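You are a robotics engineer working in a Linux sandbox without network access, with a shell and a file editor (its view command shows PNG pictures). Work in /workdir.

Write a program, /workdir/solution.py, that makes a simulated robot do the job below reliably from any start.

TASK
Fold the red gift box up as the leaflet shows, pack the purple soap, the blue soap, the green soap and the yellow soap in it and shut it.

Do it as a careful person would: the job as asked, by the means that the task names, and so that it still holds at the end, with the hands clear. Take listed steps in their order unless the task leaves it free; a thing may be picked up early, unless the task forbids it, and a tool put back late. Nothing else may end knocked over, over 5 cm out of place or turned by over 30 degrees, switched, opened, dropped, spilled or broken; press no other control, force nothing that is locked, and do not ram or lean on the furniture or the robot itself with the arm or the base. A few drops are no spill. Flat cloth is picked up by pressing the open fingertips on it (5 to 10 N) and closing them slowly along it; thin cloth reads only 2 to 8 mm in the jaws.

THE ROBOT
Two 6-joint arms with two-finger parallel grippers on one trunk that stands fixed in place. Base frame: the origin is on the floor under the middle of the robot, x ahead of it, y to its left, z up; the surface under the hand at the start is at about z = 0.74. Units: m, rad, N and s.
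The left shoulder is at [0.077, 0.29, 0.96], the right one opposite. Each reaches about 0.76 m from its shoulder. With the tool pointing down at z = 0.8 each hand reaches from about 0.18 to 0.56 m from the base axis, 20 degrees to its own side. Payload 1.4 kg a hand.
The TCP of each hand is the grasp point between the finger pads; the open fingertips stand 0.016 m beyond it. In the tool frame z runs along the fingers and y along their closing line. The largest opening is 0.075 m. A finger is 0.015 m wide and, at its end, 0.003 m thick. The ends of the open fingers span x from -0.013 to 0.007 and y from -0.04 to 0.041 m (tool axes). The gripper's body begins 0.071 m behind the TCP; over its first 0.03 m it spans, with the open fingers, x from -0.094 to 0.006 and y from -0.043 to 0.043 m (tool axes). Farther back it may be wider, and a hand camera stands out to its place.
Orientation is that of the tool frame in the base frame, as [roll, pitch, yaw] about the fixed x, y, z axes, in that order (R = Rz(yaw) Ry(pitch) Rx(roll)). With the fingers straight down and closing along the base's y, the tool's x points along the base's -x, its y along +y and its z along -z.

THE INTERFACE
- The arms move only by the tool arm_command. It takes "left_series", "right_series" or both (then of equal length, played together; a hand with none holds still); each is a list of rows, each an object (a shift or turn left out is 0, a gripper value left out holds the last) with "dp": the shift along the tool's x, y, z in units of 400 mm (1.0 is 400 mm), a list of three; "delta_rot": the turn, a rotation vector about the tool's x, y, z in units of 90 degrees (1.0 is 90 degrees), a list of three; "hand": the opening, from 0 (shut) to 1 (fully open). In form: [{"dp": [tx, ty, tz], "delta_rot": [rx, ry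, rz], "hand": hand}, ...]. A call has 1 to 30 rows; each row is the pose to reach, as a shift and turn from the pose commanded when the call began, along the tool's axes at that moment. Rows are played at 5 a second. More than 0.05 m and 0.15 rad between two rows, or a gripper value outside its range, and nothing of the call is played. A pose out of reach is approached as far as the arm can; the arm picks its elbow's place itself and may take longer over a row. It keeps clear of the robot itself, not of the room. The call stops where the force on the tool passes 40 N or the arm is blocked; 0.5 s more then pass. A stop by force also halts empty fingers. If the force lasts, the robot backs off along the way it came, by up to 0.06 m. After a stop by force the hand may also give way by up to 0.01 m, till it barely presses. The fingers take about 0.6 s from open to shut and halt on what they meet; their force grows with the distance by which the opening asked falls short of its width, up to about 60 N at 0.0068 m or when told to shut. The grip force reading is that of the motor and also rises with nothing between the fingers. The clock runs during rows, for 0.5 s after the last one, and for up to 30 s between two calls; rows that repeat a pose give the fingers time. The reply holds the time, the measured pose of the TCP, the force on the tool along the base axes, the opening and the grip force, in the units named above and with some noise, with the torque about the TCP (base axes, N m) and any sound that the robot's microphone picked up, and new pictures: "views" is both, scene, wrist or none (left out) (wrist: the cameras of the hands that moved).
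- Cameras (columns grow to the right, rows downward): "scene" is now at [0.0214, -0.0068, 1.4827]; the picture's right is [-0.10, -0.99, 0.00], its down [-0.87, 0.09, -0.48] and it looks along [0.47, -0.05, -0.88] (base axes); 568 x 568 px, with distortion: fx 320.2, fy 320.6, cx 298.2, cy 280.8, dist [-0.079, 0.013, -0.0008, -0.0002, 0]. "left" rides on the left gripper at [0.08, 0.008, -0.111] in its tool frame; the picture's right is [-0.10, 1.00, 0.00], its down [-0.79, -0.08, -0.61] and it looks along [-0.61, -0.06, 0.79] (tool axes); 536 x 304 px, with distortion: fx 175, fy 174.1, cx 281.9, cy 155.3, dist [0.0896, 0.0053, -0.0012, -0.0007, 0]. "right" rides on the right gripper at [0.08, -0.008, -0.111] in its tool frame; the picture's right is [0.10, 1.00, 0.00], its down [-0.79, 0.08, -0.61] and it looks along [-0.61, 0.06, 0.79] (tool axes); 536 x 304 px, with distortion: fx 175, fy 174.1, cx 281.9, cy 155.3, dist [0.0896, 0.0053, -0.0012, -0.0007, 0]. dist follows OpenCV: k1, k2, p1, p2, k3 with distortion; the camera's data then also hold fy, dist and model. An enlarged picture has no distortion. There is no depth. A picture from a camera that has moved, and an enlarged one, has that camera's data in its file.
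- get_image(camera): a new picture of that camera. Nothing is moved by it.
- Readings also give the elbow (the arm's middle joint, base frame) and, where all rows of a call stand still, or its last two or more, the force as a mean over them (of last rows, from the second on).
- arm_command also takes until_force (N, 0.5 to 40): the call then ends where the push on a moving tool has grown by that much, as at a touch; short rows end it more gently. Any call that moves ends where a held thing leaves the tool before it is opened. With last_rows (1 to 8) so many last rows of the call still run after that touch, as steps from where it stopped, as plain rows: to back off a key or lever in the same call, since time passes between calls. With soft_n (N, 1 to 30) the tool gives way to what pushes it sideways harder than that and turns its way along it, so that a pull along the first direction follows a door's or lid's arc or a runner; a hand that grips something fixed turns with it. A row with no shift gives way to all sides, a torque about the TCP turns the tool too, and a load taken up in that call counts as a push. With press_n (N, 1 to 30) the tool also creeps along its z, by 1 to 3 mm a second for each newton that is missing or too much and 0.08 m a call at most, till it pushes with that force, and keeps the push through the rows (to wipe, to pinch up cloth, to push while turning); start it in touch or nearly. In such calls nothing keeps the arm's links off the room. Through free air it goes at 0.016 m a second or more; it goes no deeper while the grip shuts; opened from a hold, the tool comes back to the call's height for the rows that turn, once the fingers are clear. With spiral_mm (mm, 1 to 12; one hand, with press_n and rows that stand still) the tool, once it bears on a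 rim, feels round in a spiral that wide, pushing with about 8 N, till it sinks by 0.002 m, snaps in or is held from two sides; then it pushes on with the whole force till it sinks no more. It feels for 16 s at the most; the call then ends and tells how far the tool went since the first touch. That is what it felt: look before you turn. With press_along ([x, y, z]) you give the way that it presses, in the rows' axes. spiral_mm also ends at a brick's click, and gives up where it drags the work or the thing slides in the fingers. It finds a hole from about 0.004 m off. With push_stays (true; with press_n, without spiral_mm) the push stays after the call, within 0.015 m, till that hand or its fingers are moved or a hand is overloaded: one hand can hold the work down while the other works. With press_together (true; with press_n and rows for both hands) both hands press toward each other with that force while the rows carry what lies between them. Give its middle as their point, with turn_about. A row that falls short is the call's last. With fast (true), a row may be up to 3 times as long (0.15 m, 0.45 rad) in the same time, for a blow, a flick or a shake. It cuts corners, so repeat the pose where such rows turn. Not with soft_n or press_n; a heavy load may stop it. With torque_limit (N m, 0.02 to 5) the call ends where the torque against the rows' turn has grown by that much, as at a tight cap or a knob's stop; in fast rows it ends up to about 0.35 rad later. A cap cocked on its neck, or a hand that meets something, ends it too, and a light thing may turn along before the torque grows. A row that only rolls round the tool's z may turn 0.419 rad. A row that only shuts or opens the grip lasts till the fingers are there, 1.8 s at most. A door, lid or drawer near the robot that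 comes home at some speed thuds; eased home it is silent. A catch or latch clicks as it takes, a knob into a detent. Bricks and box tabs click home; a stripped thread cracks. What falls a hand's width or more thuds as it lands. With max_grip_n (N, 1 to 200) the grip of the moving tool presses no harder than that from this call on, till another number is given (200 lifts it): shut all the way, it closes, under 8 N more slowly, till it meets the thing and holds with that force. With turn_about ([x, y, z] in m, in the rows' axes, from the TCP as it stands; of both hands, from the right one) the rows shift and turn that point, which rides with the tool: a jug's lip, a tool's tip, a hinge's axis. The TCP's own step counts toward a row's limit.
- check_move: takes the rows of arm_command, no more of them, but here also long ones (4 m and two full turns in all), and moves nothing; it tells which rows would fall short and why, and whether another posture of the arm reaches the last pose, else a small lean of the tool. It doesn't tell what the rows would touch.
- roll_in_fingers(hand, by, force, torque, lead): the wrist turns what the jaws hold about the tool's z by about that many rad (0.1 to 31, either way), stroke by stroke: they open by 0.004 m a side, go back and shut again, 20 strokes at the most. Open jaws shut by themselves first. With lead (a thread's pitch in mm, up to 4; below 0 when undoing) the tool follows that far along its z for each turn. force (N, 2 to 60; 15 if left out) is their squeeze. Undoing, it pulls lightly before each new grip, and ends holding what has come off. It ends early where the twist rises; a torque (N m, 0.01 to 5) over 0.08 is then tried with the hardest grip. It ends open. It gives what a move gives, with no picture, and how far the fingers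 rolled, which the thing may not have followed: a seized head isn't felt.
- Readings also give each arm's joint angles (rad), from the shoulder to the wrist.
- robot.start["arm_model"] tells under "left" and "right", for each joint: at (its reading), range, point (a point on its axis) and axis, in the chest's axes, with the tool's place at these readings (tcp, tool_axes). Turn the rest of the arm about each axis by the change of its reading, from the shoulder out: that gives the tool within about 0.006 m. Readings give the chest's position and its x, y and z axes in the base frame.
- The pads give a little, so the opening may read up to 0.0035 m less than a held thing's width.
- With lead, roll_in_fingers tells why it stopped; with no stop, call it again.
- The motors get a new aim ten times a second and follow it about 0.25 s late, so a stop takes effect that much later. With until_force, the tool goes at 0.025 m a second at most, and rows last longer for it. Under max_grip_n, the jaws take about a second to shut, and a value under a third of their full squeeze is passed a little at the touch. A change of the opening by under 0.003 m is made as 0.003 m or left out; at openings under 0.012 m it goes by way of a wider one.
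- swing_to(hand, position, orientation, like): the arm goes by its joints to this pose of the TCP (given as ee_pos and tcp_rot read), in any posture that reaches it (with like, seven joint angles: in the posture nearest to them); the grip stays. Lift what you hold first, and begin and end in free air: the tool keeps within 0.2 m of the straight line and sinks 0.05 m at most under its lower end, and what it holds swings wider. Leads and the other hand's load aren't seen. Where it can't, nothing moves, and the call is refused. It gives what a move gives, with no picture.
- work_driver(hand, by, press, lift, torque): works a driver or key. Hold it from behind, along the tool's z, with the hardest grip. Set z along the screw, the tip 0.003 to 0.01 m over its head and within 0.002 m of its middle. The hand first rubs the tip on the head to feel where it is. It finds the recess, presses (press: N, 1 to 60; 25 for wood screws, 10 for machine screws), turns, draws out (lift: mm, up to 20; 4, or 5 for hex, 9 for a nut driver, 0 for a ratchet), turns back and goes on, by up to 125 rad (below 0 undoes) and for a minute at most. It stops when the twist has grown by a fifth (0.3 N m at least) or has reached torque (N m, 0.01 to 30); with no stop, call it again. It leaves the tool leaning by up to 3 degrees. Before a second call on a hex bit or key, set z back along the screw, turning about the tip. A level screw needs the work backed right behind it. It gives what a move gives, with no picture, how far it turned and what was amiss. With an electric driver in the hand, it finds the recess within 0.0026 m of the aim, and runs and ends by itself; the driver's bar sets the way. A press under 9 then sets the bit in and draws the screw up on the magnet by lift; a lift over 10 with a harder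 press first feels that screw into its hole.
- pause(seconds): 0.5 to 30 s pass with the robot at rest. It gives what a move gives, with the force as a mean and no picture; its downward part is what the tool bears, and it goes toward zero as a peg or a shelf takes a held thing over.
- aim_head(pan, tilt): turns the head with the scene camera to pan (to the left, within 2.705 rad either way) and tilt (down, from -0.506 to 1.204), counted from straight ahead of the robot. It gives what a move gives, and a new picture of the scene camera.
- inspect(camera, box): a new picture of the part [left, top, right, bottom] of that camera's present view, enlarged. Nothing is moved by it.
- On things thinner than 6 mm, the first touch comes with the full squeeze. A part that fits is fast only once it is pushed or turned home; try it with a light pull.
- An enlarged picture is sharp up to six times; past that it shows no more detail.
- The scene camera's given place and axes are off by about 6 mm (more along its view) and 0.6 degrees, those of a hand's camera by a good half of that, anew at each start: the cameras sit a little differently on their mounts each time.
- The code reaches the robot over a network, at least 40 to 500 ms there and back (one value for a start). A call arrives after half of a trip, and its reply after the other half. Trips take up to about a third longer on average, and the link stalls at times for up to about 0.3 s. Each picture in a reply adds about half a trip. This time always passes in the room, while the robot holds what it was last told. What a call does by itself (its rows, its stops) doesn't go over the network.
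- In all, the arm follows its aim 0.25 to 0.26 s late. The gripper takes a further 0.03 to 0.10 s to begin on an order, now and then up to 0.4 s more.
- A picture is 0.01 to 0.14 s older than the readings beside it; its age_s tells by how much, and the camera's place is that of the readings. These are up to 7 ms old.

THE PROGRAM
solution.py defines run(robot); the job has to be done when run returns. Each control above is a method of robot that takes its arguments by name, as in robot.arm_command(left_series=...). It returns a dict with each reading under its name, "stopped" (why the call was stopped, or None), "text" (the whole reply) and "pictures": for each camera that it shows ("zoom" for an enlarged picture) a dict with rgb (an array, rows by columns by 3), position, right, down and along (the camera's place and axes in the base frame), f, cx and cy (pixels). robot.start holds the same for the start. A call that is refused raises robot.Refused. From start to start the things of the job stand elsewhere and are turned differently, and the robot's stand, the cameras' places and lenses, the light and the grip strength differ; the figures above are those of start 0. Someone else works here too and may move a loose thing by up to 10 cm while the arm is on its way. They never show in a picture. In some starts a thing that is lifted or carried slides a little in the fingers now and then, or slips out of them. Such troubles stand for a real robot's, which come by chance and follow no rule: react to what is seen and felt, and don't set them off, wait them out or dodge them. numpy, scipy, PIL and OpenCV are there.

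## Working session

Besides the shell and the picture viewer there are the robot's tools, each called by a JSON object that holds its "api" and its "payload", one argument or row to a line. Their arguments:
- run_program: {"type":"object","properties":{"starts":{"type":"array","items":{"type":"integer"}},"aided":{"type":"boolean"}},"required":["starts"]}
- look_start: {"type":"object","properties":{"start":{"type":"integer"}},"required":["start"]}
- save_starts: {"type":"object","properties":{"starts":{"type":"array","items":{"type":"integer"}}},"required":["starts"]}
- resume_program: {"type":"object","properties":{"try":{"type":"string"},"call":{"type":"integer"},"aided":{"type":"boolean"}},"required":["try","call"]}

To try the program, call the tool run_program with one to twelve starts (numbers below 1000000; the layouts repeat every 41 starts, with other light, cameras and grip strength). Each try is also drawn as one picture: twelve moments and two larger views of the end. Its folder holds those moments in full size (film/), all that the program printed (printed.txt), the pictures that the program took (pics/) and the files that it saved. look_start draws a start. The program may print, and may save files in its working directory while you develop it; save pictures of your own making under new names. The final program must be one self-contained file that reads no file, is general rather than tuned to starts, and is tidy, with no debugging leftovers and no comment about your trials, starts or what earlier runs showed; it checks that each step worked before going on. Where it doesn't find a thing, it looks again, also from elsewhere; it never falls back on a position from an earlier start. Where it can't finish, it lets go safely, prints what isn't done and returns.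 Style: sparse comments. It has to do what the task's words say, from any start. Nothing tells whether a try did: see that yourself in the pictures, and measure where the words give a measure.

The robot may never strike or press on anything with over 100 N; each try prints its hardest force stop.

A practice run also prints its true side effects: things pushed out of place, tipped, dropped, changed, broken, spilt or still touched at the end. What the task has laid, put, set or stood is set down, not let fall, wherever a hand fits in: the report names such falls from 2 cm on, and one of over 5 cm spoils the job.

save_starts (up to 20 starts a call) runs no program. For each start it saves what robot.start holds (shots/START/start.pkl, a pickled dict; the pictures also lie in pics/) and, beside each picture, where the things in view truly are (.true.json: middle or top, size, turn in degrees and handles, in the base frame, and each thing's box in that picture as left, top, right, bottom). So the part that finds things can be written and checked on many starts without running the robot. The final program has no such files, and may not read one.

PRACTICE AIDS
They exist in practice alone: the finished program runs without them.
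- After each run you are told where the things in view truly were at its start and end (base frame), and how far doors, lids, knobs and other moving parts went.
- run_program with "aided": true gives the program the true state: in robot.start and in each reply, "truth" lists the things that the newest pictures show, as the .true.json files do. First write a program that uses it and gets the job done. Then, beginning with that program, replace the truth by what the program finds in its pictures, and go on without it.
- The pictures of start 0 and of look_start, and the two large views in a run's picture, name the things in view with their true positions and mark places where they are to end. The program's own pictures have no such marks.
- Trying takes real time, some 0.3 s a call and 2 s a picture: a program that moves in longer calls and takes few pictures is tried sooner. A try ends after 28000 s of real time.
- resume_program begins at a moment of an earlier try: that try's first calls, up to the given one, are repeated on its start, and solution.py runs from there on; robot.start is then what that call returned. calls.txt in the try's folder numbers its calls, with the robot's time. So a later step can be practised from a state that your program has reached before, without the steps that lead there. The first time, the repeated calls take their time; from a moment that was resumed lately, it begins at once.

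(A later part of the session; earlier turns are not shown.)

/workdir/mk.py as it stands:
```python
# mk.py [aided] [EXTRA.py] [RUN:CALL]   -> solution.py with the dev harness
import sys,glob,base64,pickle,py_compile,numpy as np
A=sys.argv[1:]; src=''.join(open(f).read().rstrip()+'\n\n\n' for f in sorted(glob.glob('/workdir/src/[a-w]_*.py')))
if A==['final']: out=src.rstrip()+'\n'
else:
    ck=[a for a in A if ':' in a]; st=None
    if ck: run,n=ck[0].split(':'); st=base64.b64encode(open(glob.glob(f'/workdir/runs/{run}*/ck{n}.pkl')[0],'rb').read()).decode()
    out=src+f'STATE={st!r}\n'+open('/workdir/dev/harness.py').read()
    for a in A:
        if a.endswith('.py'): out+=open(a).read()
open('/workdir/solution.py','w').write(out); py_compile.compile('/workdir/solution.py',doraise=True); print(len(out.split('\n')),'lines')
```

{"api": "run_program", "payload": {
  "starts": [0,3,26,1,14,21],
  "aided": true
}}

```text
start 0: the program ran to its end; ended at 229 s after 120 calls; force stops 0; side effects: none; picture: runs/074_start0/film.png
truly, at the start (base frame, m): red gift box middle [0.401, -0.169, 0.741], turned 145.0 degrees; soap middle [0.552, 0.159, 0.75], turned -144.0 degrees; red gift box inside top [0.4, -0.17, 0.743], turned 145.0 degrees; soap middle [0.399, 0.144, 0.75], turned 167.0 degrees; soap middle [0.341, 0.048, 0.75], turned -33.0 degrees; soap middle [0.546, 0.067, 0.75], turned -100.0 degrees; red gift box right side middle [0.307, -0.102, 0.741], turned to 0.0 degrees (shut 90.0, open 0.0); red gift box right back ear middle [0.243, -0.192, 0.741], turned to 0.0 degrees (shut 90.0, open 0.0); red gift box right front ear middle [0.372, -0.01, 0.741], turned to -0.0 degrees (shut 90.0, open 0.0); red gift box back wall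 middle [0.337, -0.259, 0.741], turned to -0.0 degrees (shut 90.0, open 0.0); red gift box right lid wing middle [0.188, -0.287, 0.741], turned to 0.0 degrees (shut 90.0, open 0.0); red gift box front wall middle [0.466, -0.079, 0.741], turned to -0.0 degrees (shut 90.0, open 0.0); red gift box inner wall middle [0.497, -0.035, 0.741], turned to -0.0 degrees (shut 90.0, open 0.0); red gift box wall top middle [0.481, -0.056, 0.741], turned to -0.0 degrees (shut 90.0, open 0.0); red gift box lid middle [0.276, -0.345, 0.741], turned to 0.0 degrees (shut 90.0, open 0.0); red gift box left side middle [0.496, -0.236, 0.741], turned to 0.0 degrees (shut 90.0, open 0.0)
truly, at the end (base frame, m): red gift box middle [0.403, -0.171, 0.741], turned 144.0 degrees; soap middle [0.552, 0.159, 0.75], turned -144.0 degrees; red gift box inside top [0.402, -0.172, 0.743], turned 144.0 degrees; soap middle [0.448, 0.218, 0.75], turned -121.0 degrees; soap middle [0.349, 0.219, 0.75], turned 0.0 degrees; soap middle [0.549, 0.241, 0.75], turned -1.0 degrees; red gift box lid flap middle [0.219, -0.429, 0.742], turned to 0.0 degrees (shut 90.0, open 0.0); red gift box lid middle [0.277, -0.347, 0.742], turned to -0.1 degrees (shut 90.0, open 0.0); red gift box right lid wing middle [0.19, -0.288, 0.742], turned to -0.0 degrees (shut 90.0, open 0.0); red gift box left lid wing middle [0.362, -0.411, 0.742], turned to -0.0 degrees (shut 90.0, open 0.0); red gift box right back ear middle [0.258, -0.201, 0.765], turned to -16.5 degrees (shut 90.0, open 0.0); red gift box back wall middle [0.339, -0.261, 0.742], turned to 0.1 degrees (shut 90.0, open 0.0); red gift box left back ear middle [0.433, -0.328, 0.742], turned to 0.1 degrees (shut 90.0, open 0.0)
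truly, parts that move: red gift box right side turns from 90 (shut) to 0 (open) degrees: 0 at the start, 0 to 148.6 on the way, 86.6 at the end; red gift box right back ear turns from 90 (shut) to 0 (open) degrees: 0 at the start, -36.1 to 0.1 on the way, -16.5 at the end; red gift box right front ear turns from 90 (shut) to 0 (open) degrees: -0 at the start, -28 to -0 on the way, -12.4 at the end; red gift box back wall turns from 90 (shut) to 0 (open) degrees: -0 at the start, -0 to 0.2 on the way, 0.1 at the end; red gift box right lid wing turns from 90 (shut) to 0 (open) degrees: 0 at the start, 0 to 0 on the way, -0 at the end; red gift box front wall turns from 90 (shut) to 0 (open) degrees: -0 at the start, -0 to 0.1 on the way, 0 at the end; red gift box inner wall turns from 90 (shut) to 0 (open) degrees: -0 at the start, -0 to -0 on the way, -0 at the end; red gift box wall top turns from 90 (shut) to 0 (open) degrees: -0 at the start, -0 to -0 on the way, -0 at the end
cal5 cal5 pkL(6) pkL(7) pkL(9) side+L=114 tow ERROR :f(old,*a,**k)
                    ~^^^^^^^^^^^^
  File "solution.py", line 2325, in _
    def _(old,s,goal,_name=_name): checkpoint(s,_name); log('  ',_name,edge_xy(s,s.box.T),'->',edge_xy(s,goal)); BRIEF.append(_name[:3]); old(s,goal)
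                                                                                                                                          ~~~^^^^^^^^
  File "solution.py", line 1861, in tow_box
    grips, liking = wall_grips(rig.box)
                    ~~~~~~~~~~^^^^^^^^^
  File "solution.py", line 1855, in wall_grips
    return np.concatenate(grips), np.concatenate(likings)
           ~~~~~~~~~~~~~~^^^^^^^
ValueError: need at least one array to concatenate
 | n=120 clock=228 t=311

start 3: the program ran to its end; ended at 572 s after 323 calls; force stops 0; side effects: none; picture: runs/074_start3/film.png
truly, at the start (base frame, m): red gift box middle [0.348, -0.137, 0.741], turned 138.0 degrees; soap middle [0.435, 0.138, 0.75], turned 17.0 degrees; red gift box inside top [0.347, -0.138, 0.743], turned 138.0 degrees; soap middle [0.589, 0.2, 0.75], turned -35.0 degrees; soap middle [0.651, -0.002, 0.75], turned 58.0 degrees; soap middle [0.754, 0.157, 0.75], turned -9.0 degrees; red gift box right side middle [0.263, -0.059, 0.741], turned to 0.0 degrees (shut 90.0, open 0.0); red gift box back wall middle [0.274, -0.219, 0.741], turned to -0.0 degrees (shut 90.0, open 0.0); red gift box right front ear middle [0.338, 0.024, 0.741], turned to -0.0 degrees (shut 90.0, open 0.0); red gift box front wall middle [0.423, -0.055, 0.741], turned to -0.0 degrees (shut 90.0, open 0.0); red gift box right back ear middle [0.189, -0.141, 0.741], turned to 0.0 degrees (shut 90.0, open 0.0); red gift box wall top middle [0.441, -0.035, 0.741], turned to -0.0 degrees (shut 90.0, open 0.0); red gift box left side middle [0.434, -0.215, 0.741], turned to 0.0 degrees (shut 90.0, open 0.0); red gift box inner wall middle [0.459, -0.015, 0.741], turned to 0.0 degrees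 (shut 90.0, open 0.0); red gift box left back ear middle [0.36, -0.296, 0.741], turned to 0.0 degrees (shut 90.0, open 0.0); red gift box left front ear middle [0.509, -0.132, 0.741], turned to -0.0 degrees (shut 90.0, open 0.0)
truly, at the end (base frame, m): red gift box middle [0.269, -0.085, 0.741], turned 137.0 degrees; soap middle [0.578, 0.292, 0.75], turned -30.0 degrees; red gift box inside top [0.268, -0.086, 0.743], turned 137.0 degrees; soap middle [0.589, 0.2, 0.75], turned -35.0 degrees; soap middle [0.651, -0.002, 0.75], turned 58.0 degrees; soap middle [0.754, 0.157, 0.75], turned -9.0 degrees; red gift box left lid wing middle [0.198, -0.318, 0.742], turned to 0.0 degrees (shut 90.0, open 0.0); red gift box lid middle [0.123, -0.244, 0.742], turned to -0.1 degrees (shut 90.0, open 0.0); red gift box left back ear middle [0.278, -0.235, 0.765], turned to -36.7 degrees (shut 90.0, open 0.0); red gift box back wall middle [0.194, -0.166, 0.742], turned to 0.1 degrees (shut 90.0, open 0.0); red gift box right front ear middle [0.28, 0.021, 0.767], turned to 85.6 degrees (shut 90.0, open 0.0); red gift box wall top middle [0.348, 0.001, 0.783], turned to 34.1 degrees (shut 90.0, open 0.0); red gift box right side middle [0.201, -0.022, 0.766], turned to 87.8 degrees (shut 90.0, open 0.0); red gift box inner wall middle [0.333, -0.014, 0.795], turned to 70.8 degrees (shut 90.0, open 0.0); gift box leaflet middle [0.504, -0.326, 0.875], turned -135.0 degrees; red gift box front wall middle [0.337, -0.01, 0.76], turned to 51.6 degrees (shut 90.0, open 0.0)
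truly, parts that move: red gift box right side turns from 90 (shut) to 0 (open) degrees: 0 at the start, 0 to 160.9 on the way, 87.8 at the end; red gift box back wall turns from 90 (shut) to 0 (open) degrees: -0 at the start, -0 to 0.5 on the way, 0.1 at the end; red gift box right front ear turns from 90 (shut) to 0 (open) degrees: -0 at the start, -77.9 to 144.9 on the way, 85.6 at the end; red gift box front wall turns from 90 (shut) to 0 (open) degrees: -0 at the start, -0 to 92.6 on the way, 51.6 at the end; red gift box right back ear turns from 90 (shut) to 0 (open) degrees: 0 at the start, -77.8 to 0.4 on the way, -37.8 at the end; red gift box wall top turns from 90 (shut) to 0 (open) degrees: -0 at the start, -0.3 to 60.5 on the way, 34.1 at the end; red gift box left side turns from 90 (shut) to 0 (open) degrees: 0 at the start, 0 to 160.2 on the way, 87.9 at the end; red gift box inner wall turns from 90 (shut) to 0 (open) degrees: 0 at the start, -0.1 to 119.7 on the way, 70.8 at the end
cal6 cal6 pkL(3) dra side+L=88 side-R=89 fe+L=76 tow fe-R=75 frontL=0,1,2 frontL=2,1,1 frontL=41,13,3 frontL=57,8,99 VIS[rim8/34 inner99/71] DONE | n=323 clock=569 t=701

start 26: the program ran to its end; ended at 253 s after 122 calls; force stops 1, the hardest at 43 N; side effects: none; picture: runs/074_start26/film.png
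truly, at the start (base frame, m): red gift box middle [0.345, 0.168, 0.741], turned 169.0 degrees; soap middle [0.288, 0.456, 0.75], turned -57.0 degrees; red gift box inside top [0.345, 0.166, 0.743], turned 169.0 degrees; soap middle [0.395, 0.471, 0.75], turned 144.0 degrees; soap middle [0.395, 0.575, 0.75], turned -58.0 degrees; soap middle [0.527, 0.494, 0.75], turned -169.0 degrees; red gift box back wall middle [0.325, 0.059, 0.741], turned to -0.0 degrees (shut 90.0, open 0.0); red gift box lid middle [0.305, -0.045, 0.741], turned to 0.0 degrees (shut 90.0, open 0.0); red gift box right back ear middle [0.211, 0.081, 0.741], turned to 0.0 degrees (shut 90.0, open 0.0); red gift box right lid wing middle [0.201, -0.028, 0.741], turned to 0.0 degrees (shut 90.0, open 0.0); red gift box left lid wing middle [0.408, -0.068, 0.741], turned to 0.0 degrees (shut 90.0, open 0.0); red gift box lid flap middle [0.286, -0.144, 0.741], turned to 0.0 degrees (shut 90.0, open 0.0); red gift box right side middle [0.231, 0.189, 0.741], turned to 0.0 degrees (shut 90.0, open 0.0); red gift box left back ear middle [0.438, 0.038, 0.741], turned to 0.0 degrees (shut 90.0, open 0.0); red gift box left side middle [0.459, 0.146, 0.741], turned to 0.0 degrees (shut 90.0, open 0.0); red gift box front wall middle [0.366, 0.276, 0.741], turned to -0.0 degrees (shut 90.0, open 0.0)
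truly, at the end (base frame, m): red gift box middle [0.374, 0.126, 0.741], turned 167.0 degrees; soap middle [0.288, 0.456, 0.75], turned -57.0 degrees; red gift box inside top [0.374, 0.125, 0.743], turned 167.0 degrees; soap middle [0.395, 0.471, 0.75], turned 144.0 degrees; soap middle [0.395, 0.575, 0.75], turned -58.0 degrees; soap middle [0.527, 0.494, 0.75], turned -169.0 degrees; red gift box lid flap middle [0.301, -0.182, 0.742], turned to 0.0 degrees (shut 90.0, open 0.0); red gift box right front ear middle [0.303, 0.258, 0.765], turned to -13.8 degrees (shut 90.0, open 0.0); red gift box lid middle [0.324, -0.084, 0.742], turned to -0.1 degrees (shut 90.0, open 0.0); red gift box left lid wing middle [0.426, -0.111, 0.742], turned to 0.0 degrees (shut 90.0, open 0.0); red gift box right lid wing middle [0.221, -0.063, 0.742], turned to 0.0 degrees (shut 90.0, open 0.0); red gift box inner wall middle [0.412, 0.287, 0.742], turned to -0.0 degrees (shut 90.0, open 0.0); red gift box wall top middle [0.406, 0.261, 0.742], turned to -0.0 degrees (shut 90.0, open 0.0); red gift box front wall middle [0.4, 0.234, 0.742], turned to 0.1 degrees (shut 90.0, open 0.0)
truly, parts that move: red gift box back wall turns from 90 (shut) to 0 (open) degrees: -0 at the start, -0 to 0.2 on the way, 0.1 at the end; red gift box lid turns from 90 (shut) to 0 (open) degrees: 0 at the start, -0.2 to 0 on the way, -0.1 at the end; red gift box right back ear turns from 90 (shut) to 0 (open) degrees: 0 at the start, -38.9 to 0.4 on the way, -19.5 at the end; red gift box right lid wing turns from 90 (shut) to 0 (open) degrees: 0 at the start, 0 to 0 on the way, 0 at the end; red gift box left lid wing turns from 90 (shut) to 0 (open) degrees: 0 at the start, 0 to 0 on the way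, 0 at the end; red gift box lid flap turns from 90 (shut) to 0 (open) degrees: 0 at the start, 0 to 0 on the way, 0 at the end; red gift box right side turns from 90 (shut) to 0 (open) degrees: 0 at the start, 0 to 149.2 on the way, 88.5 at the end; red gift box left back ear turns from 90 (shut) to 0 (open) degrees: 0 at the start, 0 to 0.4 on the way, 0.4 at the end
cal7 cal6 dra side+L !77:stop=9 side+L=124 VIS[fe+-25/-14] tow ERROR :f(old,*a,**k)
                    ~^^^^^^^^^^^^
  File "solution.py", line 2325, in _
    def _(old,s,goal,_name=_name): checkpoint(s,_name); log('  ',_name,edge_xy(s,s.box.T),'->',edge_xy(s,goal)); BRIEF.append(_name[:3]); old(s,goal)
                                                                                                                                          ~~~^^^^^^^^
  File "solution.py", line 1861, in tow_box
    grips, liking = wall_grips(rig.box)
                    ~~~~~~~~~~^^^^^^^^^
  File "solution.py", line 1855, in wall_grips
    return np.concatenate(grips), np.concatenate(likings)
           ~~~~~~~~~~~~~~^^^^^^^
ValueError: need at least one array to concatenate
 | n=122 clock=252 t=352

start 1: the program ran to its end; ended at 637 s after 343 calls; force stops 0; side effects: none; picture: runs/074_start1/film.png
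truly, at the start (base frame, m): red gift box middle [0.352, -0.116, 0.741], turned 126.0 degrees; soap middle [0.656, 0.167, 0.75], turned -65.0 degrees; red gift box inside top [0.35, -0.117, 0.743], turned 126.0 degrees; soap middle [0.594, -0.001, 0.75], turned 103.0 degrees; soap middle [0.475, 0.075, 0.75], turned 126.0 degrees; soap middle [0.55, 0.132, 0.75], turned 176.0 degrees; red gift box left side middle [0.42, -0.209, 0.741], turned to 0.0 degrees (shut 90.0, open 0.0); red gift box back wall middle [0.262, -0.181, 0.741], turned to -0.0 degrees (shut 90.0, open 0.0); red gift box left back ear middle [0.331, -0.274, 0.741], turned to 0.0 degrees (shut 90.0, open 0.0); gift box leaflet middle [0.478, -0.348, 0.875], turned -135.0 degrees; red gift box right front ear middle [0.374, 0.044, 0.741], turned to -0.0 degrees (shut 90.0, open 0.0); red gift box front wall middle [0.441, -0.05, 0.741], turned to -0.0 degrees (shut 90.0, open 0.0); red gift box left front ear middle [0.511, -0.143, 0.741], turned to -0.0 degrees (shut 90.0, open 0.0); red gift box right side middle [0.283, -0.023, 0.741], turned to 0.0 degrees (shut 90.0, open 0.0); red gift box right back ear middle [0.194, -0.088, 0.741], turned to 0.0 degrees (shut 90.0, open 0.0); red gift box wall top middle [0.463, -0.034, 0.741], turned to -0.0 degrees (shut 90.0, open 0.0)
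truly, at the end (base frame, m): red gift box middle [0.288, -0.063, 0.741], turned 158.0 degrees; soap middle [0.656, 0.167, 0.75], turned -65.0 degrees; red gift box inside top [0.287, -0.064, 0.743], turned 158.0 degrees; soap middle [0.656, -0.006, 0.75], turned 100.0 degrees; soap middle [0.585, 0.231, 0.75], turned -149.0 degrees; soap middle [0.599, 0.322, 0.75], turned 180.0 degrees; red gift box lid flap middle [0.167, -0.356, 0.741], turned to 0.0 degrees (shut 90.0, open 0.0); red gift box lid middle [0.205, -0.263, 0.742], turned to -0.1 degrees (shut 90.0, open 0.0); red gift box left lid wing middle [0.302, -0.306, 0.742], turned to 0.0 degrees (shut 90.0, open 0.0); gift box leaflet middle [0.478, -0.348, 0.875], turned -135.0 degrees; red gift box back wall middle [0.246, -0.165, 0.742], turned to 0.1 degrees (shut 90.0, open 0.0); red gift box left back ear middle [0.348, -0.2, 0.765], turned to -39.0 degrees (shut 90.0, open 0.0); red gift box wall top middle [0.332, 0.045, 0.782], turned to 56.6 degrees (shut 90.0, open 0.0); red gift box inner wall middle [0.324, 0.025, 0.797], turned to 43.5 degrees (shut 90.0, open 0.0); red gift box front wall middle [0.326, 0.032, 0.76], turned to 50.6 degrees (shut 90.0, open 0.0); red gift box right side middle [0.202, -0.028, 0.766], turned to 88.5 degrees (shut 90.0, open 0.0)
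truly, parts that move: red gift box left side turns from 90 (shut) to 0 (open) degrees: 0 at the start, 0 to 160.8 on the way, 89.9 at the end; red gift box back wall turns from 90 (shut) to 0 (open) degrees: -0 at the start, -0.2 to 0.5 on the way, 0.1 at the end; red gift box left back ear turns from 90 (shut) to 0 (open) degrees: 0 at the start, -77.5 to 0.5 on the way, -39 at the end; red gift box right front ear turns from 90 (shut) to 0 (open) degrees: -0 at the start, -78.8 to 146.5 on the way, 86 at the end; red gift box front wall turns from 90 (shut) to 0 (open) degrees: -0 at the start, -0 to 91.1 on the way, 50.6 at the end; red gift box left front ear turns from 90 (shut) to 0 (open) degrees: -0 at the start, -77.6 to 141.7 on the way, 87.2 at the end; red gift box right side turns from 90 (shut) to 0 (open) degrees: 0 at the start, 0 to 161.2 on the way, 88.5 at the end; red gift box right back ear turns from 90 (shut) to 0 (open) degrees: 0 at the start, -78.7 to 0.3 on the way, -38.7 at the end
cal5 cal5 pkL(3) pkL(7) draw(63) dra side+L=88 tow side-R=91 fe+L=78 tow fe-L=76 frontL=0,0,0 tow frontL=26,27,15 VIS[inner15/3] frontL=53,87,8 VIS[inner8/44 rim87/57] DONE | n=343 clock=632 t=703

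start 14: the program ran to its end; ended at 600 s after 333 calls; force stops 0; side effects: none; picture: runs/074_start14/film.png
truly, at the start (base frame, m): red gift box middle [0.258, -0.208, 0.741], turned 143.0 degrees; soap middle [0.39, -0.023, 0.75], turned 125.0 degrees; red gift box inside top [0.257, -0.209, 0.743], turned 143.0 degrees; soap middle [0.588, 0.048, 0.75], turned -138.0 degrees; soap middle [0.584, -0.189, 0.75], turned -143.0 degrees; soap middle [0.483, -0.049, 0.75], turned -140.0 degrees; gift box leaflet middle [0.432, -0.467, 0.875], turned -135.0 degrees; red gift box left back ear middle [0.284, -0.365, 0.741], turned to 0.0 degrees (shut 90.0, open 0.0); red gift box left side middle [0.351, -0.277, 0.741], turned to 0.0 degrees (shut 90.0, open 0.0); red gift box left lid wing middle [0.21, -0.446, 0.741], turned to 0.0 degrees (shut 90.0, open 0.0); red gift box left front ear middle [0.418, -0.188, 0.741], turned to -0.0 degrees (shut 90.0, open 0.0); red gift box back wall middle [0.192, -0.296, 0.741], turned to -0.0 degrees (shut 90.0, open 0.0); red gift box lid middle [0.128, -0.38, 0.741], turned to 0.0 degrees (shut 90.0, open 0.0); red gift box front wall middle [0.325, -0.119, 0.741], turned to -0.0 degrees (shut 90.0, open 0.0); red gift box wall top middle [0.342, -0.097, 0.741], turned to -0.0 degrees (shut 90.0, open 0.0); red gift box inner wall middle [0.358, -0.076, 0.741], turned to 0.0 degrees (shut 90.0, open 0.0)
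truly, at the end (base frame, m): red gift box middle [0.324, -0.135, 0.741], turned 125.0 degrees; soap middle [0.479, 0.127, 0.75], turned -150.0 degrees; red gift box inside top [0.323, -0.136, 0.743], turned 125.0 degrees; soap middle [0.675, -0.137, 0.75], turned 153.0 degrees; soap middle [0.596, -0.204, 0.75], turned -180.0 degrees; soap middle [0.553, 0.199, 0.75], turned -30.0 degrees; red gift box left back ear middle [0.298, -0.284, 0.764], turned to -30.5 degrees (shut 90.0, open 0.0); red gift box left lid wing middle [0.204, -0.346, 0.742], turned to 0.0 degrees (shut 90.0, open 0.0); gift box leaflet middle [0.427, -0.481, 0.875], turned -137.0 degrees; red gift box lid middle [0.146, -0.258, 0.742], turned to -0.1 degrees (shut 90.0, open 0.0); red gift box left side middle [0.378, -0.212, 0.766], turned to 84.5 degrees (shut 90.0, open 0.0); red gift box back wall middle [0.233, -0.198, 0.742], turned to 0.1 degrees (shut 90.0, open 0.0); red gift box right back ear middle [0.176, -0.105, 0.765], turned to -37.0 degrees (shut 90.0, open 0.0); red gift box left front ear middle [0.434, -0.138, 0.768], turned to 79.9 degrees (shut 90.0, open 0.0); red gift box right side middle [0.272, -0.059, 0.766], turned to 88.7 degrees (shut 90.0, open 0.0); red gift box inner wall middle [0.415, -0.071, 0.799], turned to 35.1 degrees (shut 90.0, open 0.0)
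truly, parts that move: red gift box left back ear turns from 90 (shut) to 0 (open) degrees: 0 at the start, -47.9 to 0.4 on the way, -30.5 at the end; red gift box left side turns from 90 (shut) to 0 (open) degrees: 0 at the start, 0 to 152.6 on the way, 84.5 at the end; red gift box left lid wing turns from 90 (shut) to 0 (open) degrees: 0 at the start, 0 to 0.1 on the way, 0 at the end; red gift box left front ear turns from 90 (shut) to 0 (open) degrees: -0 at the start, -48 to 144.4 on the way, 79.9 at the end; red gift box back wall turns from 90 (shut) to 0 (open) degrees: -0 at the start, -0 to 0.3 on the way, 0.1 at the end; red gift box lid turns from 90 (shut) to 0 (open) degrees: 0 at the start, -0.3 to 0 on the way, -0.1 at the end; red gift box front wall turns from 90 (shut) to 0 (open) degrees: -0 at the start, -0 to 93 on the way, 40.1 at the end; red gift box wall top turns from 90 (shut) to 0 (open) degrees: -0 at the start, -0 to 96.3 on the way, 53.1 at the end
cal5 cal5 pkL(1) pkL(2) pkR(7) pkR(4) dra dra side+L=1 side+L=88 side-R=85 fe+L=76 tow fe-R=76 frontL=41,0,7 frontL=46,39,37 DONE | n=333 clock=597 t=670

start 21: the program ran to its end; ended at 640 s after 368 calls; force stops 0; side effects: none; picture: runs/074_start21/film.png
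truly, at the start (base frame, m): red gift box middle [0.402, -0.202, 0.741], turned 148.0 degrees; soap middle [0.601, 0.077, 0.75], turned -148.0 degrees; red gift box inside top [0.401, -0.204, 0.743], turned 148.0 degrees; soap middle [0.386, 0.223, 0.75], turned 21.0 degrees; soap middle [0.34, 0.118, 0.75], turned -117.0 degrees; soap middle [0.442, 0.115, 0.75], turned 160.0 degrees; red gift box right side middle [0.304, -0.14, 0.741], turned to 0.0 degrees (shut 90.0, open 0.0); red gift box right front ear middle [0.365, -0.045, 0.741], turned to -0.0 degrees (shut 90.0, open 0.0); red gift box front wall middle [0.461, -0.109, 0.741], turned to -0.0 degrees (shut 90.0, open 0.0); red gift box wall top middle [0.476, -0.086, 0.741], turned to -0.0 degrees (shut 90.0, open 0.0); red gift box right back ear middle [0.245, -0.233, 0.741], turned to 0.0 degrees (shut 90.0, open 0.0); red gift box back wall middle [0.342, -0.296, 0.741], turned to -0.0 degrees (shut 90.0, open 0.0); red gift box inner wall middle [0.49, -0.063, 0.741], turned to -0.0 degrees (shut 90.0, open 0.0); red gift box left side middle [0.499, -0.264, 0.741], turned to 0.0 degrees (shut 90.0, open 0.0); red gift box left front ear middle [0.56, -0.169, 0.741], turned to -0.0 degrees (shut 90.0, open 0.0); red gift box left back ear middle [0.44, -0.357, 0.741], turned to 0.0 degrees (shut 90.0, open 0.0)
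truly, at the end (base frame, m): red gift box middle [0.367, 0.056, 0.742], turned -169.0 degrees; soap middle [0.622, 0.159, 0.75], turned 149.0 degrees; red gift box inside top [0.367, 0.054, 0.743], turned -169.0 degrees; soap middle [0.448, 0.327, 0.75], turned -91.0 degrees; soap middle [0.324, 0.304, 0.75], turned 29.0 degrees; soap middle [0.596, 0.332, 0.75], turned 149.0 degrees; red gift box inner wall middle [0.335, 0.216, 0.754], turned to 3.3 degrees (shut 90.0, open 0.0); red gift box wall top middle [0.34, 0.191, 0.743], turned to 20.8 degrees (shut 90.0, open 0.0); red gift box lid flap middle [0.429, -0.255, 0.742], turned to 0.0 degrees (shut 90.0, open 0.0); red gift box right front ear middle [0.283, 0.133, 0.769], turned to 73.4 degrees (shut 90.0, open 0.0); red gift box front wall middle [0.345, 0.165, 0.742], turned to -0.0 degrees (shut 90.0, open 0.0); red gift box left front ear middle [0.415, 0.158, 0.769], turned to 76.0 degrees (shut 90.0, open 0.0); red gift box right lid wing middle [0.306, -0.18, 0.742], turned to 0.0 degrees (shut 90.0, open 0.0); red gift box lid middle [0.409, -0.156, 0.742], turned to -0.2 degrees (shut 90.0, open 0.0); red gift box right side middle [0.274, 0.038, 0.765], turned to 81.9 degrees (shut 90.0, open 0.0); red gift box left side middle [0.46, 0.075, 0.765], turned to 81.7 degrees (shut 90.0, open 0.0)
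truly, parts that move: red gift box right side turns from 90 (shut) to 0 (open) degrees: 0 at the start, 0 to 160.9 on the way, 81.9 at the end; red gift box right front ear turns from 90 (shut) to 0 (open) degrees: -0 at the start, -76.6 to 144.7 on the way, 73.4 at the end; red gift box front wall turns from 90 (shut) to 0 (open) degrees: -0 at the start, -0.1 to 15 on the way, -0 at the end; red gift box wall top turns from 90 (shut) to 0 (open) degrees: -0 at the start, -0.2 to 45.9 on the way, 20.8 at the end; red gift box right back ear turns from 90 (shut) to 0 (open) degrees: 0 at the start, -76.6 to 0.3 on the way, -36.6 at the end; red gift box back wall turns from 90 (shut) to 0 (open) degrees: -0 at the start, -1.1 to 0.4 on the way, 0.2 at the end; red gift box inner wall turns from 90 (shut) to 0 (open) degrees: -0 at the start, -0 to 19.4 on the way, 3.3 at the end; red gift box left side turns from 90 (shut) to 0 (open) degrees: 0 at the start, -0.3 to 160.8 on the way, 81.7 at the end
cal4 cal4 !53:slip pkL(136) pkL(10) pkL(12) soapgone pkL(311) pkL(7) pkL(5) dra dra side+L=83 tow tow side-L=85 tow fe+L=74 tow tow fe-L=76 frontL=0,0,3 frontL=0,0,1 frontL=1,0,2 frontL=1,0,0 frontL=3,14,3 FAILED the front does not stay folded | n=368 clock=639 t=793
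```

```bash
cd /workdir; grep -E "^(survey|cal)" runs/074_*/log.txt | cut -c10-230; awk '/job front/{n++} n==1||n==5' runs/074_start21/log.txt | cut -c1-170 | head -70
```

```text
start0/log.txt:survey edge 248 0.2 deep 535 ends -952 298 leaflet 349 -324 skew [-2. 10. -3. 12.  1. -2.] world [-4.  3.  0.  0.  0. -7.]
start0/log.txt:cal left 5 [ 0.   0.2  0.3 -1.5  1.4  1.4] [ 2.3 -1.2 -4. ] [-9.4  3.6  0.4] res 2.0 1.7 0.9 2.5 1.0 mf 0.04 0.11 0.08 0.26 0.15 0.07 0.05 0.19
start0/log.txt:cal right 5 [ 0.9  0.7 -0.7 -0.3 -0.9  0.3] [ 1.4  1.3 -2.8] [-4.4 -7.2  1.2] res 1.6 1.7 1.0 2.6 1.9 mf 0.25 0.1 0.03 0.02 0.23 0.43 0.07 0.02
start1/log.txt:survey edge 154 -45.0 deep 532 ends -540 708 leaflet 339 96 skew [-4.  8. -2. 10.  3. -2.] world [2. 5. 0. 0. 0. 3.]
start1/log.txt:cal left 5 [ 0.2 -0.6 -0.4 -2.7  1.3 -3.1] [ 4.7 -1.2 -2.4] [-11.7  -1.2  -0.3] res 6.4 2.6 1.8 1.5 5.7 mf 0.12 0.1 0.1 0.25 0.2 0.05 0.26 0.04
start1/log.txt:cal right 5 [-1.1  0.7 -0.3 -2.8 -2.  -1.5] [-1.3 -0.1  0.9] [-11.5   2.1   3.4] res 2.8 3.6 1.9 3.3 1.3 mf 0.27 0.41 0.06 0.03 0.07 0.03 0.06 0.55
start14/log.txt:survey edge 203 -45.3 deep 535 ends -603 608 leaflet 366 -24 skew [-8.  6. -4.  6.  8. -1.] world [ 4.  5.  0.  0.  0. -2.]
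start14/log.txt:cal left 5 [ 0.6  1.4 -0.7 -0.4  0.9 -4.1] [ 3.5  2.2 -0.3] [2.5 0.8 5.6] res 1.2 2.1 3.3 1.3 0.8 mf 0.1 0.09 0.07 0.07 0.3 0.31 0.15 0.21
start14/log.txt:cal right 5 [-0.4 -0.  -0.2  4.  -0.6 -0.7] [ 0.8  3.6 -2.9] [17.8  4.4 -2.4] res 1.8 4.0 2.2 3.2 0.6 mf 0.03 0.04 0.06 0.05 0.36 0.07 0.19 0.3
start21/log.txt:survey edge 246 0.8 deep 536 ends -840 407 leaflet 345 -219 skew [-6.  7. -5.  7.  3.  0.] world [-4. 13.  0.  0.  0.  3.]
start21/log.txt:cal left 4 [-0.4  0.3 -0.9 -3.4  1.2  1. ] [ 2.6 -0.4 -2.3] [-29.1  13.3   2.8] res 1.3 4.0 1.3 0.5 mf 0.05 0.07 0.28 0.1 0.31 0.19 0.05 0.23
start21/log.txt:cal right 4 [ 1.6  0.9 -1.9  0.7 -0.2  2.1] [-0.3  7.5 -0.8] [-1.7  2.9 -1.2] res 2.9 2.7 2.3 2.5 mf 0.34 0.19 0.17 0.06 0.29 0.09 0.03 0.04
start26/log.txt:survey edge 200 0.0 deep 535 ends -430 745 leaflet 355 126 skew [-1.  2. -0.  3. -0. -2.] world [-2. -1. -0.  0.  0.  1.]
start26/log.txt:cal left 7 [ 0.6 -0.1  0.5  1.2  2.9 -1.8] [ 0.2 -3.3 -0.2] [ 5.7 -6.4  1.8] res 2.6 0.8 1.5 1.7 0.7 1.8 0.8 mf 0.13 0.02 0.18 0.14 0.09 0.03 0.1 0.03
start26/log.txt:cal right 6 [-0.8  0.2 -0.9 -1.  -0.7  0.4] [-0.3 -1.4  1.2] [-14.3  -2.9  -1.2] res 1.5 3.4 3.5 4.7 2.4 3.5 mf 0.06 0.06 0.21 0.13 0.11 0.03 0.28 0.06
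start3/log.txt:survey edge 146 -45.3 deep 533 ends -480 770 leaflet 333 142 skew [-8. -1. -4.  0.  7. -2.] world [ 5. 16.  0.  0.  0. -9.]
start3/log.txt:cal left 6 [-0.3  0.5 -0.   1.9 -1.8  1.8] [ 3.1 -0.6  1.6] [14.7 22.9  0.1] res 2.7 2.3 2.8 4.3 1.4 0.8 mf 0.04 0.13 0.41 0.08 0.19 0.14 0.09 0.06
start3/log.txt:cal right 6 [ 0.4  0.1 -0.4  2.4  1.9  1.5] [ 0.   1.3 -3.7] [11.5 15.1 -3.4] res 3.4 2.0 1.5 4.3 2.2 2.7 mf 0.05 0.03 0.16 0.12 0.11 0.03 0.14 0.16
  job front ear+ left z [-0.45  0.07 -0.89] x [-0.2  1.   0.2] p [  89. -128.] | pin [-10.  44.] [-0.   -0.16 -0.99] from -36
     224 4  -36  w0 e[-1 0 1] L[0 0 0] x[0 0 0] F[0 0 2] t1 | e[3 2 1] F[-2 -3 10] t2
     226 13  67 true 80 d [-1. -1.] w0 e[0 3 1] L[-1 1 0] x[0 0 0] F[1 -1 -1] t-0 | e[1 2 1] F[1 2 17] t2
     228 15  93 true 99 d [-1. -1.] w0 e[3 0 -1] L[0 2 0] x[2 -2 3] F[2 -1 3] t-0 | e[1 1 1] F[1 -2 17] t2
     230 17  119 true 120 d [-1. -1.] w0 e[3 0 -1] L[1 1 0] x[-1 0 -1] F[0 -1 1] t-0 | e[2 1 1] F[0 1 17] t2
     232 19 deepest 145 true 145 d [-1. -1.] w0 e[1 0 -2] L[2 1 0] x[-3 1 -6] F[-1 0 -1] t-0 | e[4 1 1] F[-3 1 15] t2
     233 27  67  w0 e[2 2 -2] L[0 0 0] x[0 0 0] F[-1 0 -2] t-0 | e[3 2 -1] F[0 0 -2] t2
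  box 236 124,71,-22 moved [1. 1.] 0.1 err [-2. -1.] 0.9 [np.float64(0.01)]  side+ 77/77 fe+ 74/74 be+ -35 side- 84 fe- -37 be- -37/-36
  soap green 69,310,-151 moved 1 err [-7. -3.  0.] 0 []
CK 239 tow_box t=595 clock=438
   tow_box 124,71,-22 -> 120,71,0
  box 244 121,67,-0 moved [-1.  4.] -0.2 err [-3. -0.] 0.4 [np.float64(0.02)]  side+ 77 fe+ 74/74 be+ -31/-28 side- 84 fe- -37 be- -37
CK 244 tow_box t=611 clock=455
   tow_box 121,67,-0 -> 120,67,11
  box 249 116,64,12 moved [5. 1.] 0.3 err [-2. -1.] 0.2 [np.float64(0.02)] tilt 1 front 0/1 back 0/-1 side+ 76 fe+ 73/74 be+ -35/-37 side- 84 fe- -37 be- -38
CK 249 before front ear- t=625 clock=470
  job front left z [ 0.17  0.25 -0.95] x [ 1.  -0.   0.2] p [   0. -161.] | pin [22. 58.] [ 0.04 -0.09 -1.  ] from 0,0,1
     307 4  0,0,0  w50 e[-1 1 0] L[0 0 0] x[0 0 0] F[1 1 0] t0 | e[4 3 -1] F[2 2 10] t0
     308 6 table 0,0,0  w50 e[-4 0 1] L[0 0 -4] x[0 0 0] F[0 0 10] t0 | e[3 3 -1] F[0 2 10] t0
     309 8 table 0,0,0  w50 e[-4 -1 1] L[0 0 -13] x[0 0 0] F[0 0 19] t0 | e[3 3 -1] F[1 1 20] t1
     311 17 held 8,8,7 true 6,9,9 d [-3. -1.] w51 e[-3 -6 0] L[0 9 -1] x[0 0 0] F[1 -12 0] t0 | e[3 3 -1] F[0 6 27] t2
     312 23  2,2,2  w48 e[-2 -1 2] L[0 0 0] x[0 0 0] F[0 0 0] t0 | e[5 3 -1] F[-1 1 22] t2
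     313 25 table 2,2,2  w51 e[-4 0 2] L[0 0 -5] x[0 0 0] F[-4 0 11] t-1 | e[5 3 -1] F[-2 1 23] t2
     315 35 held 13,14,11 true 0,-0,-0 d [-3. -1.] w46 e[-5 19 2] L[0 6 -1] x[0 0 0] F[-2 0 -2] t-1 | e[5 3 -1] F[-1 1 24] t2
  box 320 114,64,11 moved [ 1. -0.] -0.1 err [-3. -1.] 1.0 [np.float64(0.01)]  inner 2/-0 side+ 82/82 fe+ 73/73 be+ -37 side- 81/82 fe- 76/76 be- -37
  soap blue 194,333,-90 moved 0 err [-6. -2.  0.] 2 []
  soap green 69,310,-150 moved 0 err [-7. -2.  0.] 1 []
  soap yellow 342,338,-31 moved 0 err [-6. -0.  0.] 1 []
CK 321 before front t=732 clock=581
```

```bash
cd /workdir; for s in 1 3 14; do echo "== $s"; tac runs/074_start$s/log.txt | awk '{print} /job front/{exit}' | tac | cut -c1-150 | grep true; done
```

```text
== 1
     299 6  57,31,17 true 56,46,5,82,83,82,82 d [ 1. -0.] w60 e[0 3 -1] L[0 1 0] x[0 0 0] F[3 -2 0] t-2 | e[1 3 -2] F[0 3 19] t-2
     301 7  89,35,7 true 85,49,6,89,89,82,82 d [ 1. -0.] w60 e[1 3 -2] L[0 2 -1] x[0 0 0] F[6 -4 2] t-2 | e[3 5 -3] F[-1 2 25] t-2
     303 8  90,50,12 true 91,60,10,99,98,83,84 d [ 1. -0.] w60 e[0 5 -2] L[0 2 -4] x[0 0 0] F[0 -2 3] t-2 | e[2 4 -3] F[0 1 25] t-2
     305 9  90,72,14 true 91,80,15,97,97,88,88 d [ 1. -0.] w60 e[0 1 -2] L[0 0 -5] x[0 0 0] F[2 -1 6] t-2 | e[2 4 -3] F[-1 2 25] t-2
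     307 10  90,88,16 true 89,98,18,91,91,90,90 d [ 1. -0.] w54 e[-1 -2 -2] L[0 -1 -6] x[0 0 0] F[1 -1 6] t-2 | e[2 4 -3] F[0 1 24] t-2
     309 11  90,90,32 true 90,98,37,90,90,90,90 d [ 1. -0.] w45 e[-1 -5 0] L[0 -3 -5] x[0 0 0] F[0 0 7] t-2 | e[2 4 -3] F[1 1 25] t-1
     311 12  90,90,48 true 90,98,54,90,90,90,90 d [ 1. -0.] w36 e[0 -6 -2] L[0 -4 -4] x[0 0 0] F[-1 3 4] t-2 | e[3 4 -3] F[0 2 24] t-1
     314 14 rolled 90,90,76 true 89,89,73,90,90,90,90 d [ 1. -0.] w20 e[1 3 5] L[0 0 0] x[0 0 0] F[1 -2 8] t-2 | e[3 4 -3] F[0 2 23] t-1
     323 22  90,90,90 true 89,88,74,90,90,90,90 d [ 1. -0.] w20 e[0 5 2] L[0 0 -4] x[0 0 0] F[2 -1 13] t-2 | e[3 4 -3] F[-2 1 22] t-1
     325 23  90,90,90 true 89,88,74,90,90,90,90 d [ 1. -0.] w20 e[1 6 4] L[0 0 -8] x[0 0 0] F[1 0 19] t-2 | e[3 4 -3] F[0 1 23] t-1
     327 24  90,90,90 true 89,88,75,90,90,90,90 d [ 1. -0.] w21 e[1 8 4] L[0 0 -10] x[0 0 0] F[0 0 21] t-2 | e[3 4 -3] F[-1 1 23] t-1
     329 25 latch 90,90,90 true 89,88,76,90,90,90,90 d [ 1. -0.] w21 e[1 7 3] L[0 0 -10] x[0 0 0] F[0 1 19] t-2 | e[3 4 -3] F[0 1 23] t-1
     333 28  90,90,90 true 88,87,68,90,90,90,90 d [ 1. -0.] w30 e[1 9 -5] L[0 0 0] x[0 0 0] F[0 2 -2] t-2 | e[3 4 -3] F[0 1 23] t-1
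== 3
     281 6  65,17,5 true 70,12,2,84,85,78,82 d [ 0. -1.] w60 e[2 3 -3] L[0 1 0] x[0 0 0] F[-4 0 -1] t-3 | e[-3 -1 -1] F[1 1 16] t0
     283 7  89,25,7 true 91,20,6,94,96,78,82 d [ 0. -1.] w60 e[1 -3 -3] L[0 2 -1] x[0 0 0] F[-4 -3 1] t-3 | e[-3 0 -1] F[-1 -1 22] t0
     285 8  90,50,12 true 93,49,13,104,108,79,82 d [ 0. -1.] w60 e[2 -3 -2] L[0 2 -4] x[0 0 0] F[-1 -4 4] t-3 | e[-3 0 -1] F[-1 -2 22] t0
     287 9  90,72,14 true 92,51,37,106,106,82,82 d [ 0. -1.] w60 e[2 -5 3] L[0 0 -5] x[0 0 0] F[2 -5 17] t-3 | e[-3 0 -1] F[-1 -1 23] t0
     289 10  90,88,16 true 91,39,70,101,100,85,84 d [ 0. -1.] w54 e[1 -6 7] L[0 -1 -6] x[0 0 0] F[5 -5 26] t-3 | e[-3 0 -1] F[-1 -1 23] t0
     291 11  90,90,32 true 88,59,81,89,89,86,86 d [ 0. -1.] w45 e[3 -5 -4] L[0 -3 -5] x[0 0 0] F[1 0 5] t-3 | e[-3 0 -1] F[-2 0 22] t0
     293 12  90,90,48 true 88,58,94,89,89,87,87 d [ 0. -1.] w36 e[4 -5 -3] L[0 -4 -4] x[0 0 0] F[2 2 3] t-3 | e[-2 0 -1] F[-1 0 23] t0
     296 14 rolled 90,90,76 true 89,60,109,90,90,88,88 d [ 0. -1.] w17 e[3 1 0] L[0 0 0] x[0 0 0] F[-3 0 2] t-3 | e[-3 0 -1] F[-1 0 24] t0
     305 22  90,90,90 true 90,60,119,90,90,88,88 d [ 0. -1.] w9 e[2 1 -3] L[0 0 -4] x[0 0 0] F[4 -1 7] t-3 | e[-2 0 -1] F[-2 0 23] t0
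     307 23  90,90,90 true 90,60,119,90,90,88,88 d [ 0. -1.] w9 e[2 2 -1] L[0 0 -8] x[0 0 0] F[0 1 9] t-3 | e[-2 0 -1] F[-1 0 23] t0
     309 24  90,90,90 true 90,60,119,90,90,88,88 d [ 0. -1.] w9 e[2 2 -3] L[0 0 -10] x[0 0 0] F[0 0 9] t-3 | e[-2 0 -1] F[-1 0 22] t0
     311 25 latch 90,90,90 true 90,60,119,90,90,88,88 d [ 0. -1.] w9 e[2 2 -4] L[0 0 -10] x[0 0 0] F[1 -1 10] t-3 | e[-2 0 -1] F[-1 0 23] t0
     315 28  90,90,90 true 88,49,107,89,89,88,88 d [ 0. -1.] w30 e[2 7 -4] L[0 0 0] x[0 0 0] F[-1 2 -2] t-3 | e[-2 0 -1] F[-1 0 22] t0
== 14
     291 6  65,4,9 true 52,2,2,79,80,79,80 d [1. 0.] w60 e[-1 5 -1] L[0 1 0] x[0 0 0] F[-5 -2 0] t-0 | e[1 -1 1] F[-1 -2 15] t2
     293 7  89,25,7 true 92,11,9,96,97,79,80 d [1. 0.] w60 e[-5 -1 0] L[0 2 -1] x[0 0 0] F[-5 -2 0] t-0 | e[0 0 1] F[2 -1 18] t2
     295 8  90,50,12 true 93,40,14,104,108,79,80 d [1. 1.] w60 e[-6 0 0] L[0 2 -4] x[0 0 0] F[1 -2 5] t-0 | e[0 0 1] F[0 0 21] t2
     297 9  90,72,14 true 92,57,22,107,107,82,82 d [1. 1.] w60 e[-6 0 3] L[0 0 -5] x[0 0 0] F[5 -1 9] t-0 | e[0 0 1] F[1 -1 19] t2
     299 10  90,88,16 true 91,50,52,103,103,85,85 d [1. 1.] w54 e[-6 -2 5] L[0 -1 -6] x[0 0 0] F[4 0 16] t-0 | e[0 0 1] F[0 -1 19] t1
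     301 11  90,90,32 true 87,83,53,89,89,88,88 d [1. 1.] w45 e[-5 -8 -1] L[0 -3 -5] x[0 0 0] F[-1 1 3] t-0 | e[0 1 1] F[1 -1 20] t1
     303 12  90,90,48 true 88,94,57,90,90,90,90 d [1. 1.] w35 e[-5 -9 0] L[0 -4 -4] x[0 0 0] F[-1 2 5] t-0 | e[0 1 1] F[1 0 20] t1
     306 14 rolled 90,90,76 true 89,93,67,90,90,90,90 d [1. 1.] w19 e[-5 3 5] L[0 0 0] x[0 0 0] F[-2 -1 8] t-0 | e[0 2 1] F[1 -1 20] t1
     315 22  90,90,90 true 89,93,67,90,90,90,90 d [1. 0.] w19 e[-5 6 3] L[0 0 -4] x[0 0 0] F[5 2 10] t-0 | e[1 2 0] F[0 1 23] t1
     317 23  90,90,90 true 89,93,67,90,90,90,90 d [1. 0.] w19 e[-6 6 7] L[0 0 -8] x[0 0 0] F[-1 0 18] t-0 | e[1 2 0] F[0 0 23] t1
     319 24  90,90,90 true 89,93,68,90,90,90,90 d [1. 0.] w19 e[-7 6 7] L[0 0 -10] x[0 0 0] F[3 1 21] t-0 | e[1 2 0] F[1 1 23] t1
     321 25 latch 90,90,90 true 89,93,68,90,90,90,90 d [1. 0.] w19 e[-7 6 7] L[0 0 -10] x[0 0 0] F[2 1 22] t-0 | e[1 2 0] F[1 1 23] t1
     325 28  90,90,90 true 88,92,61,90,90,90,90 d [1. 0.] w31 e[-1 9 -3] L[0 0 0] x[0 0 0] F[0 2 0] t-0 | e[1 1 1] F[1 1 23] t1
```

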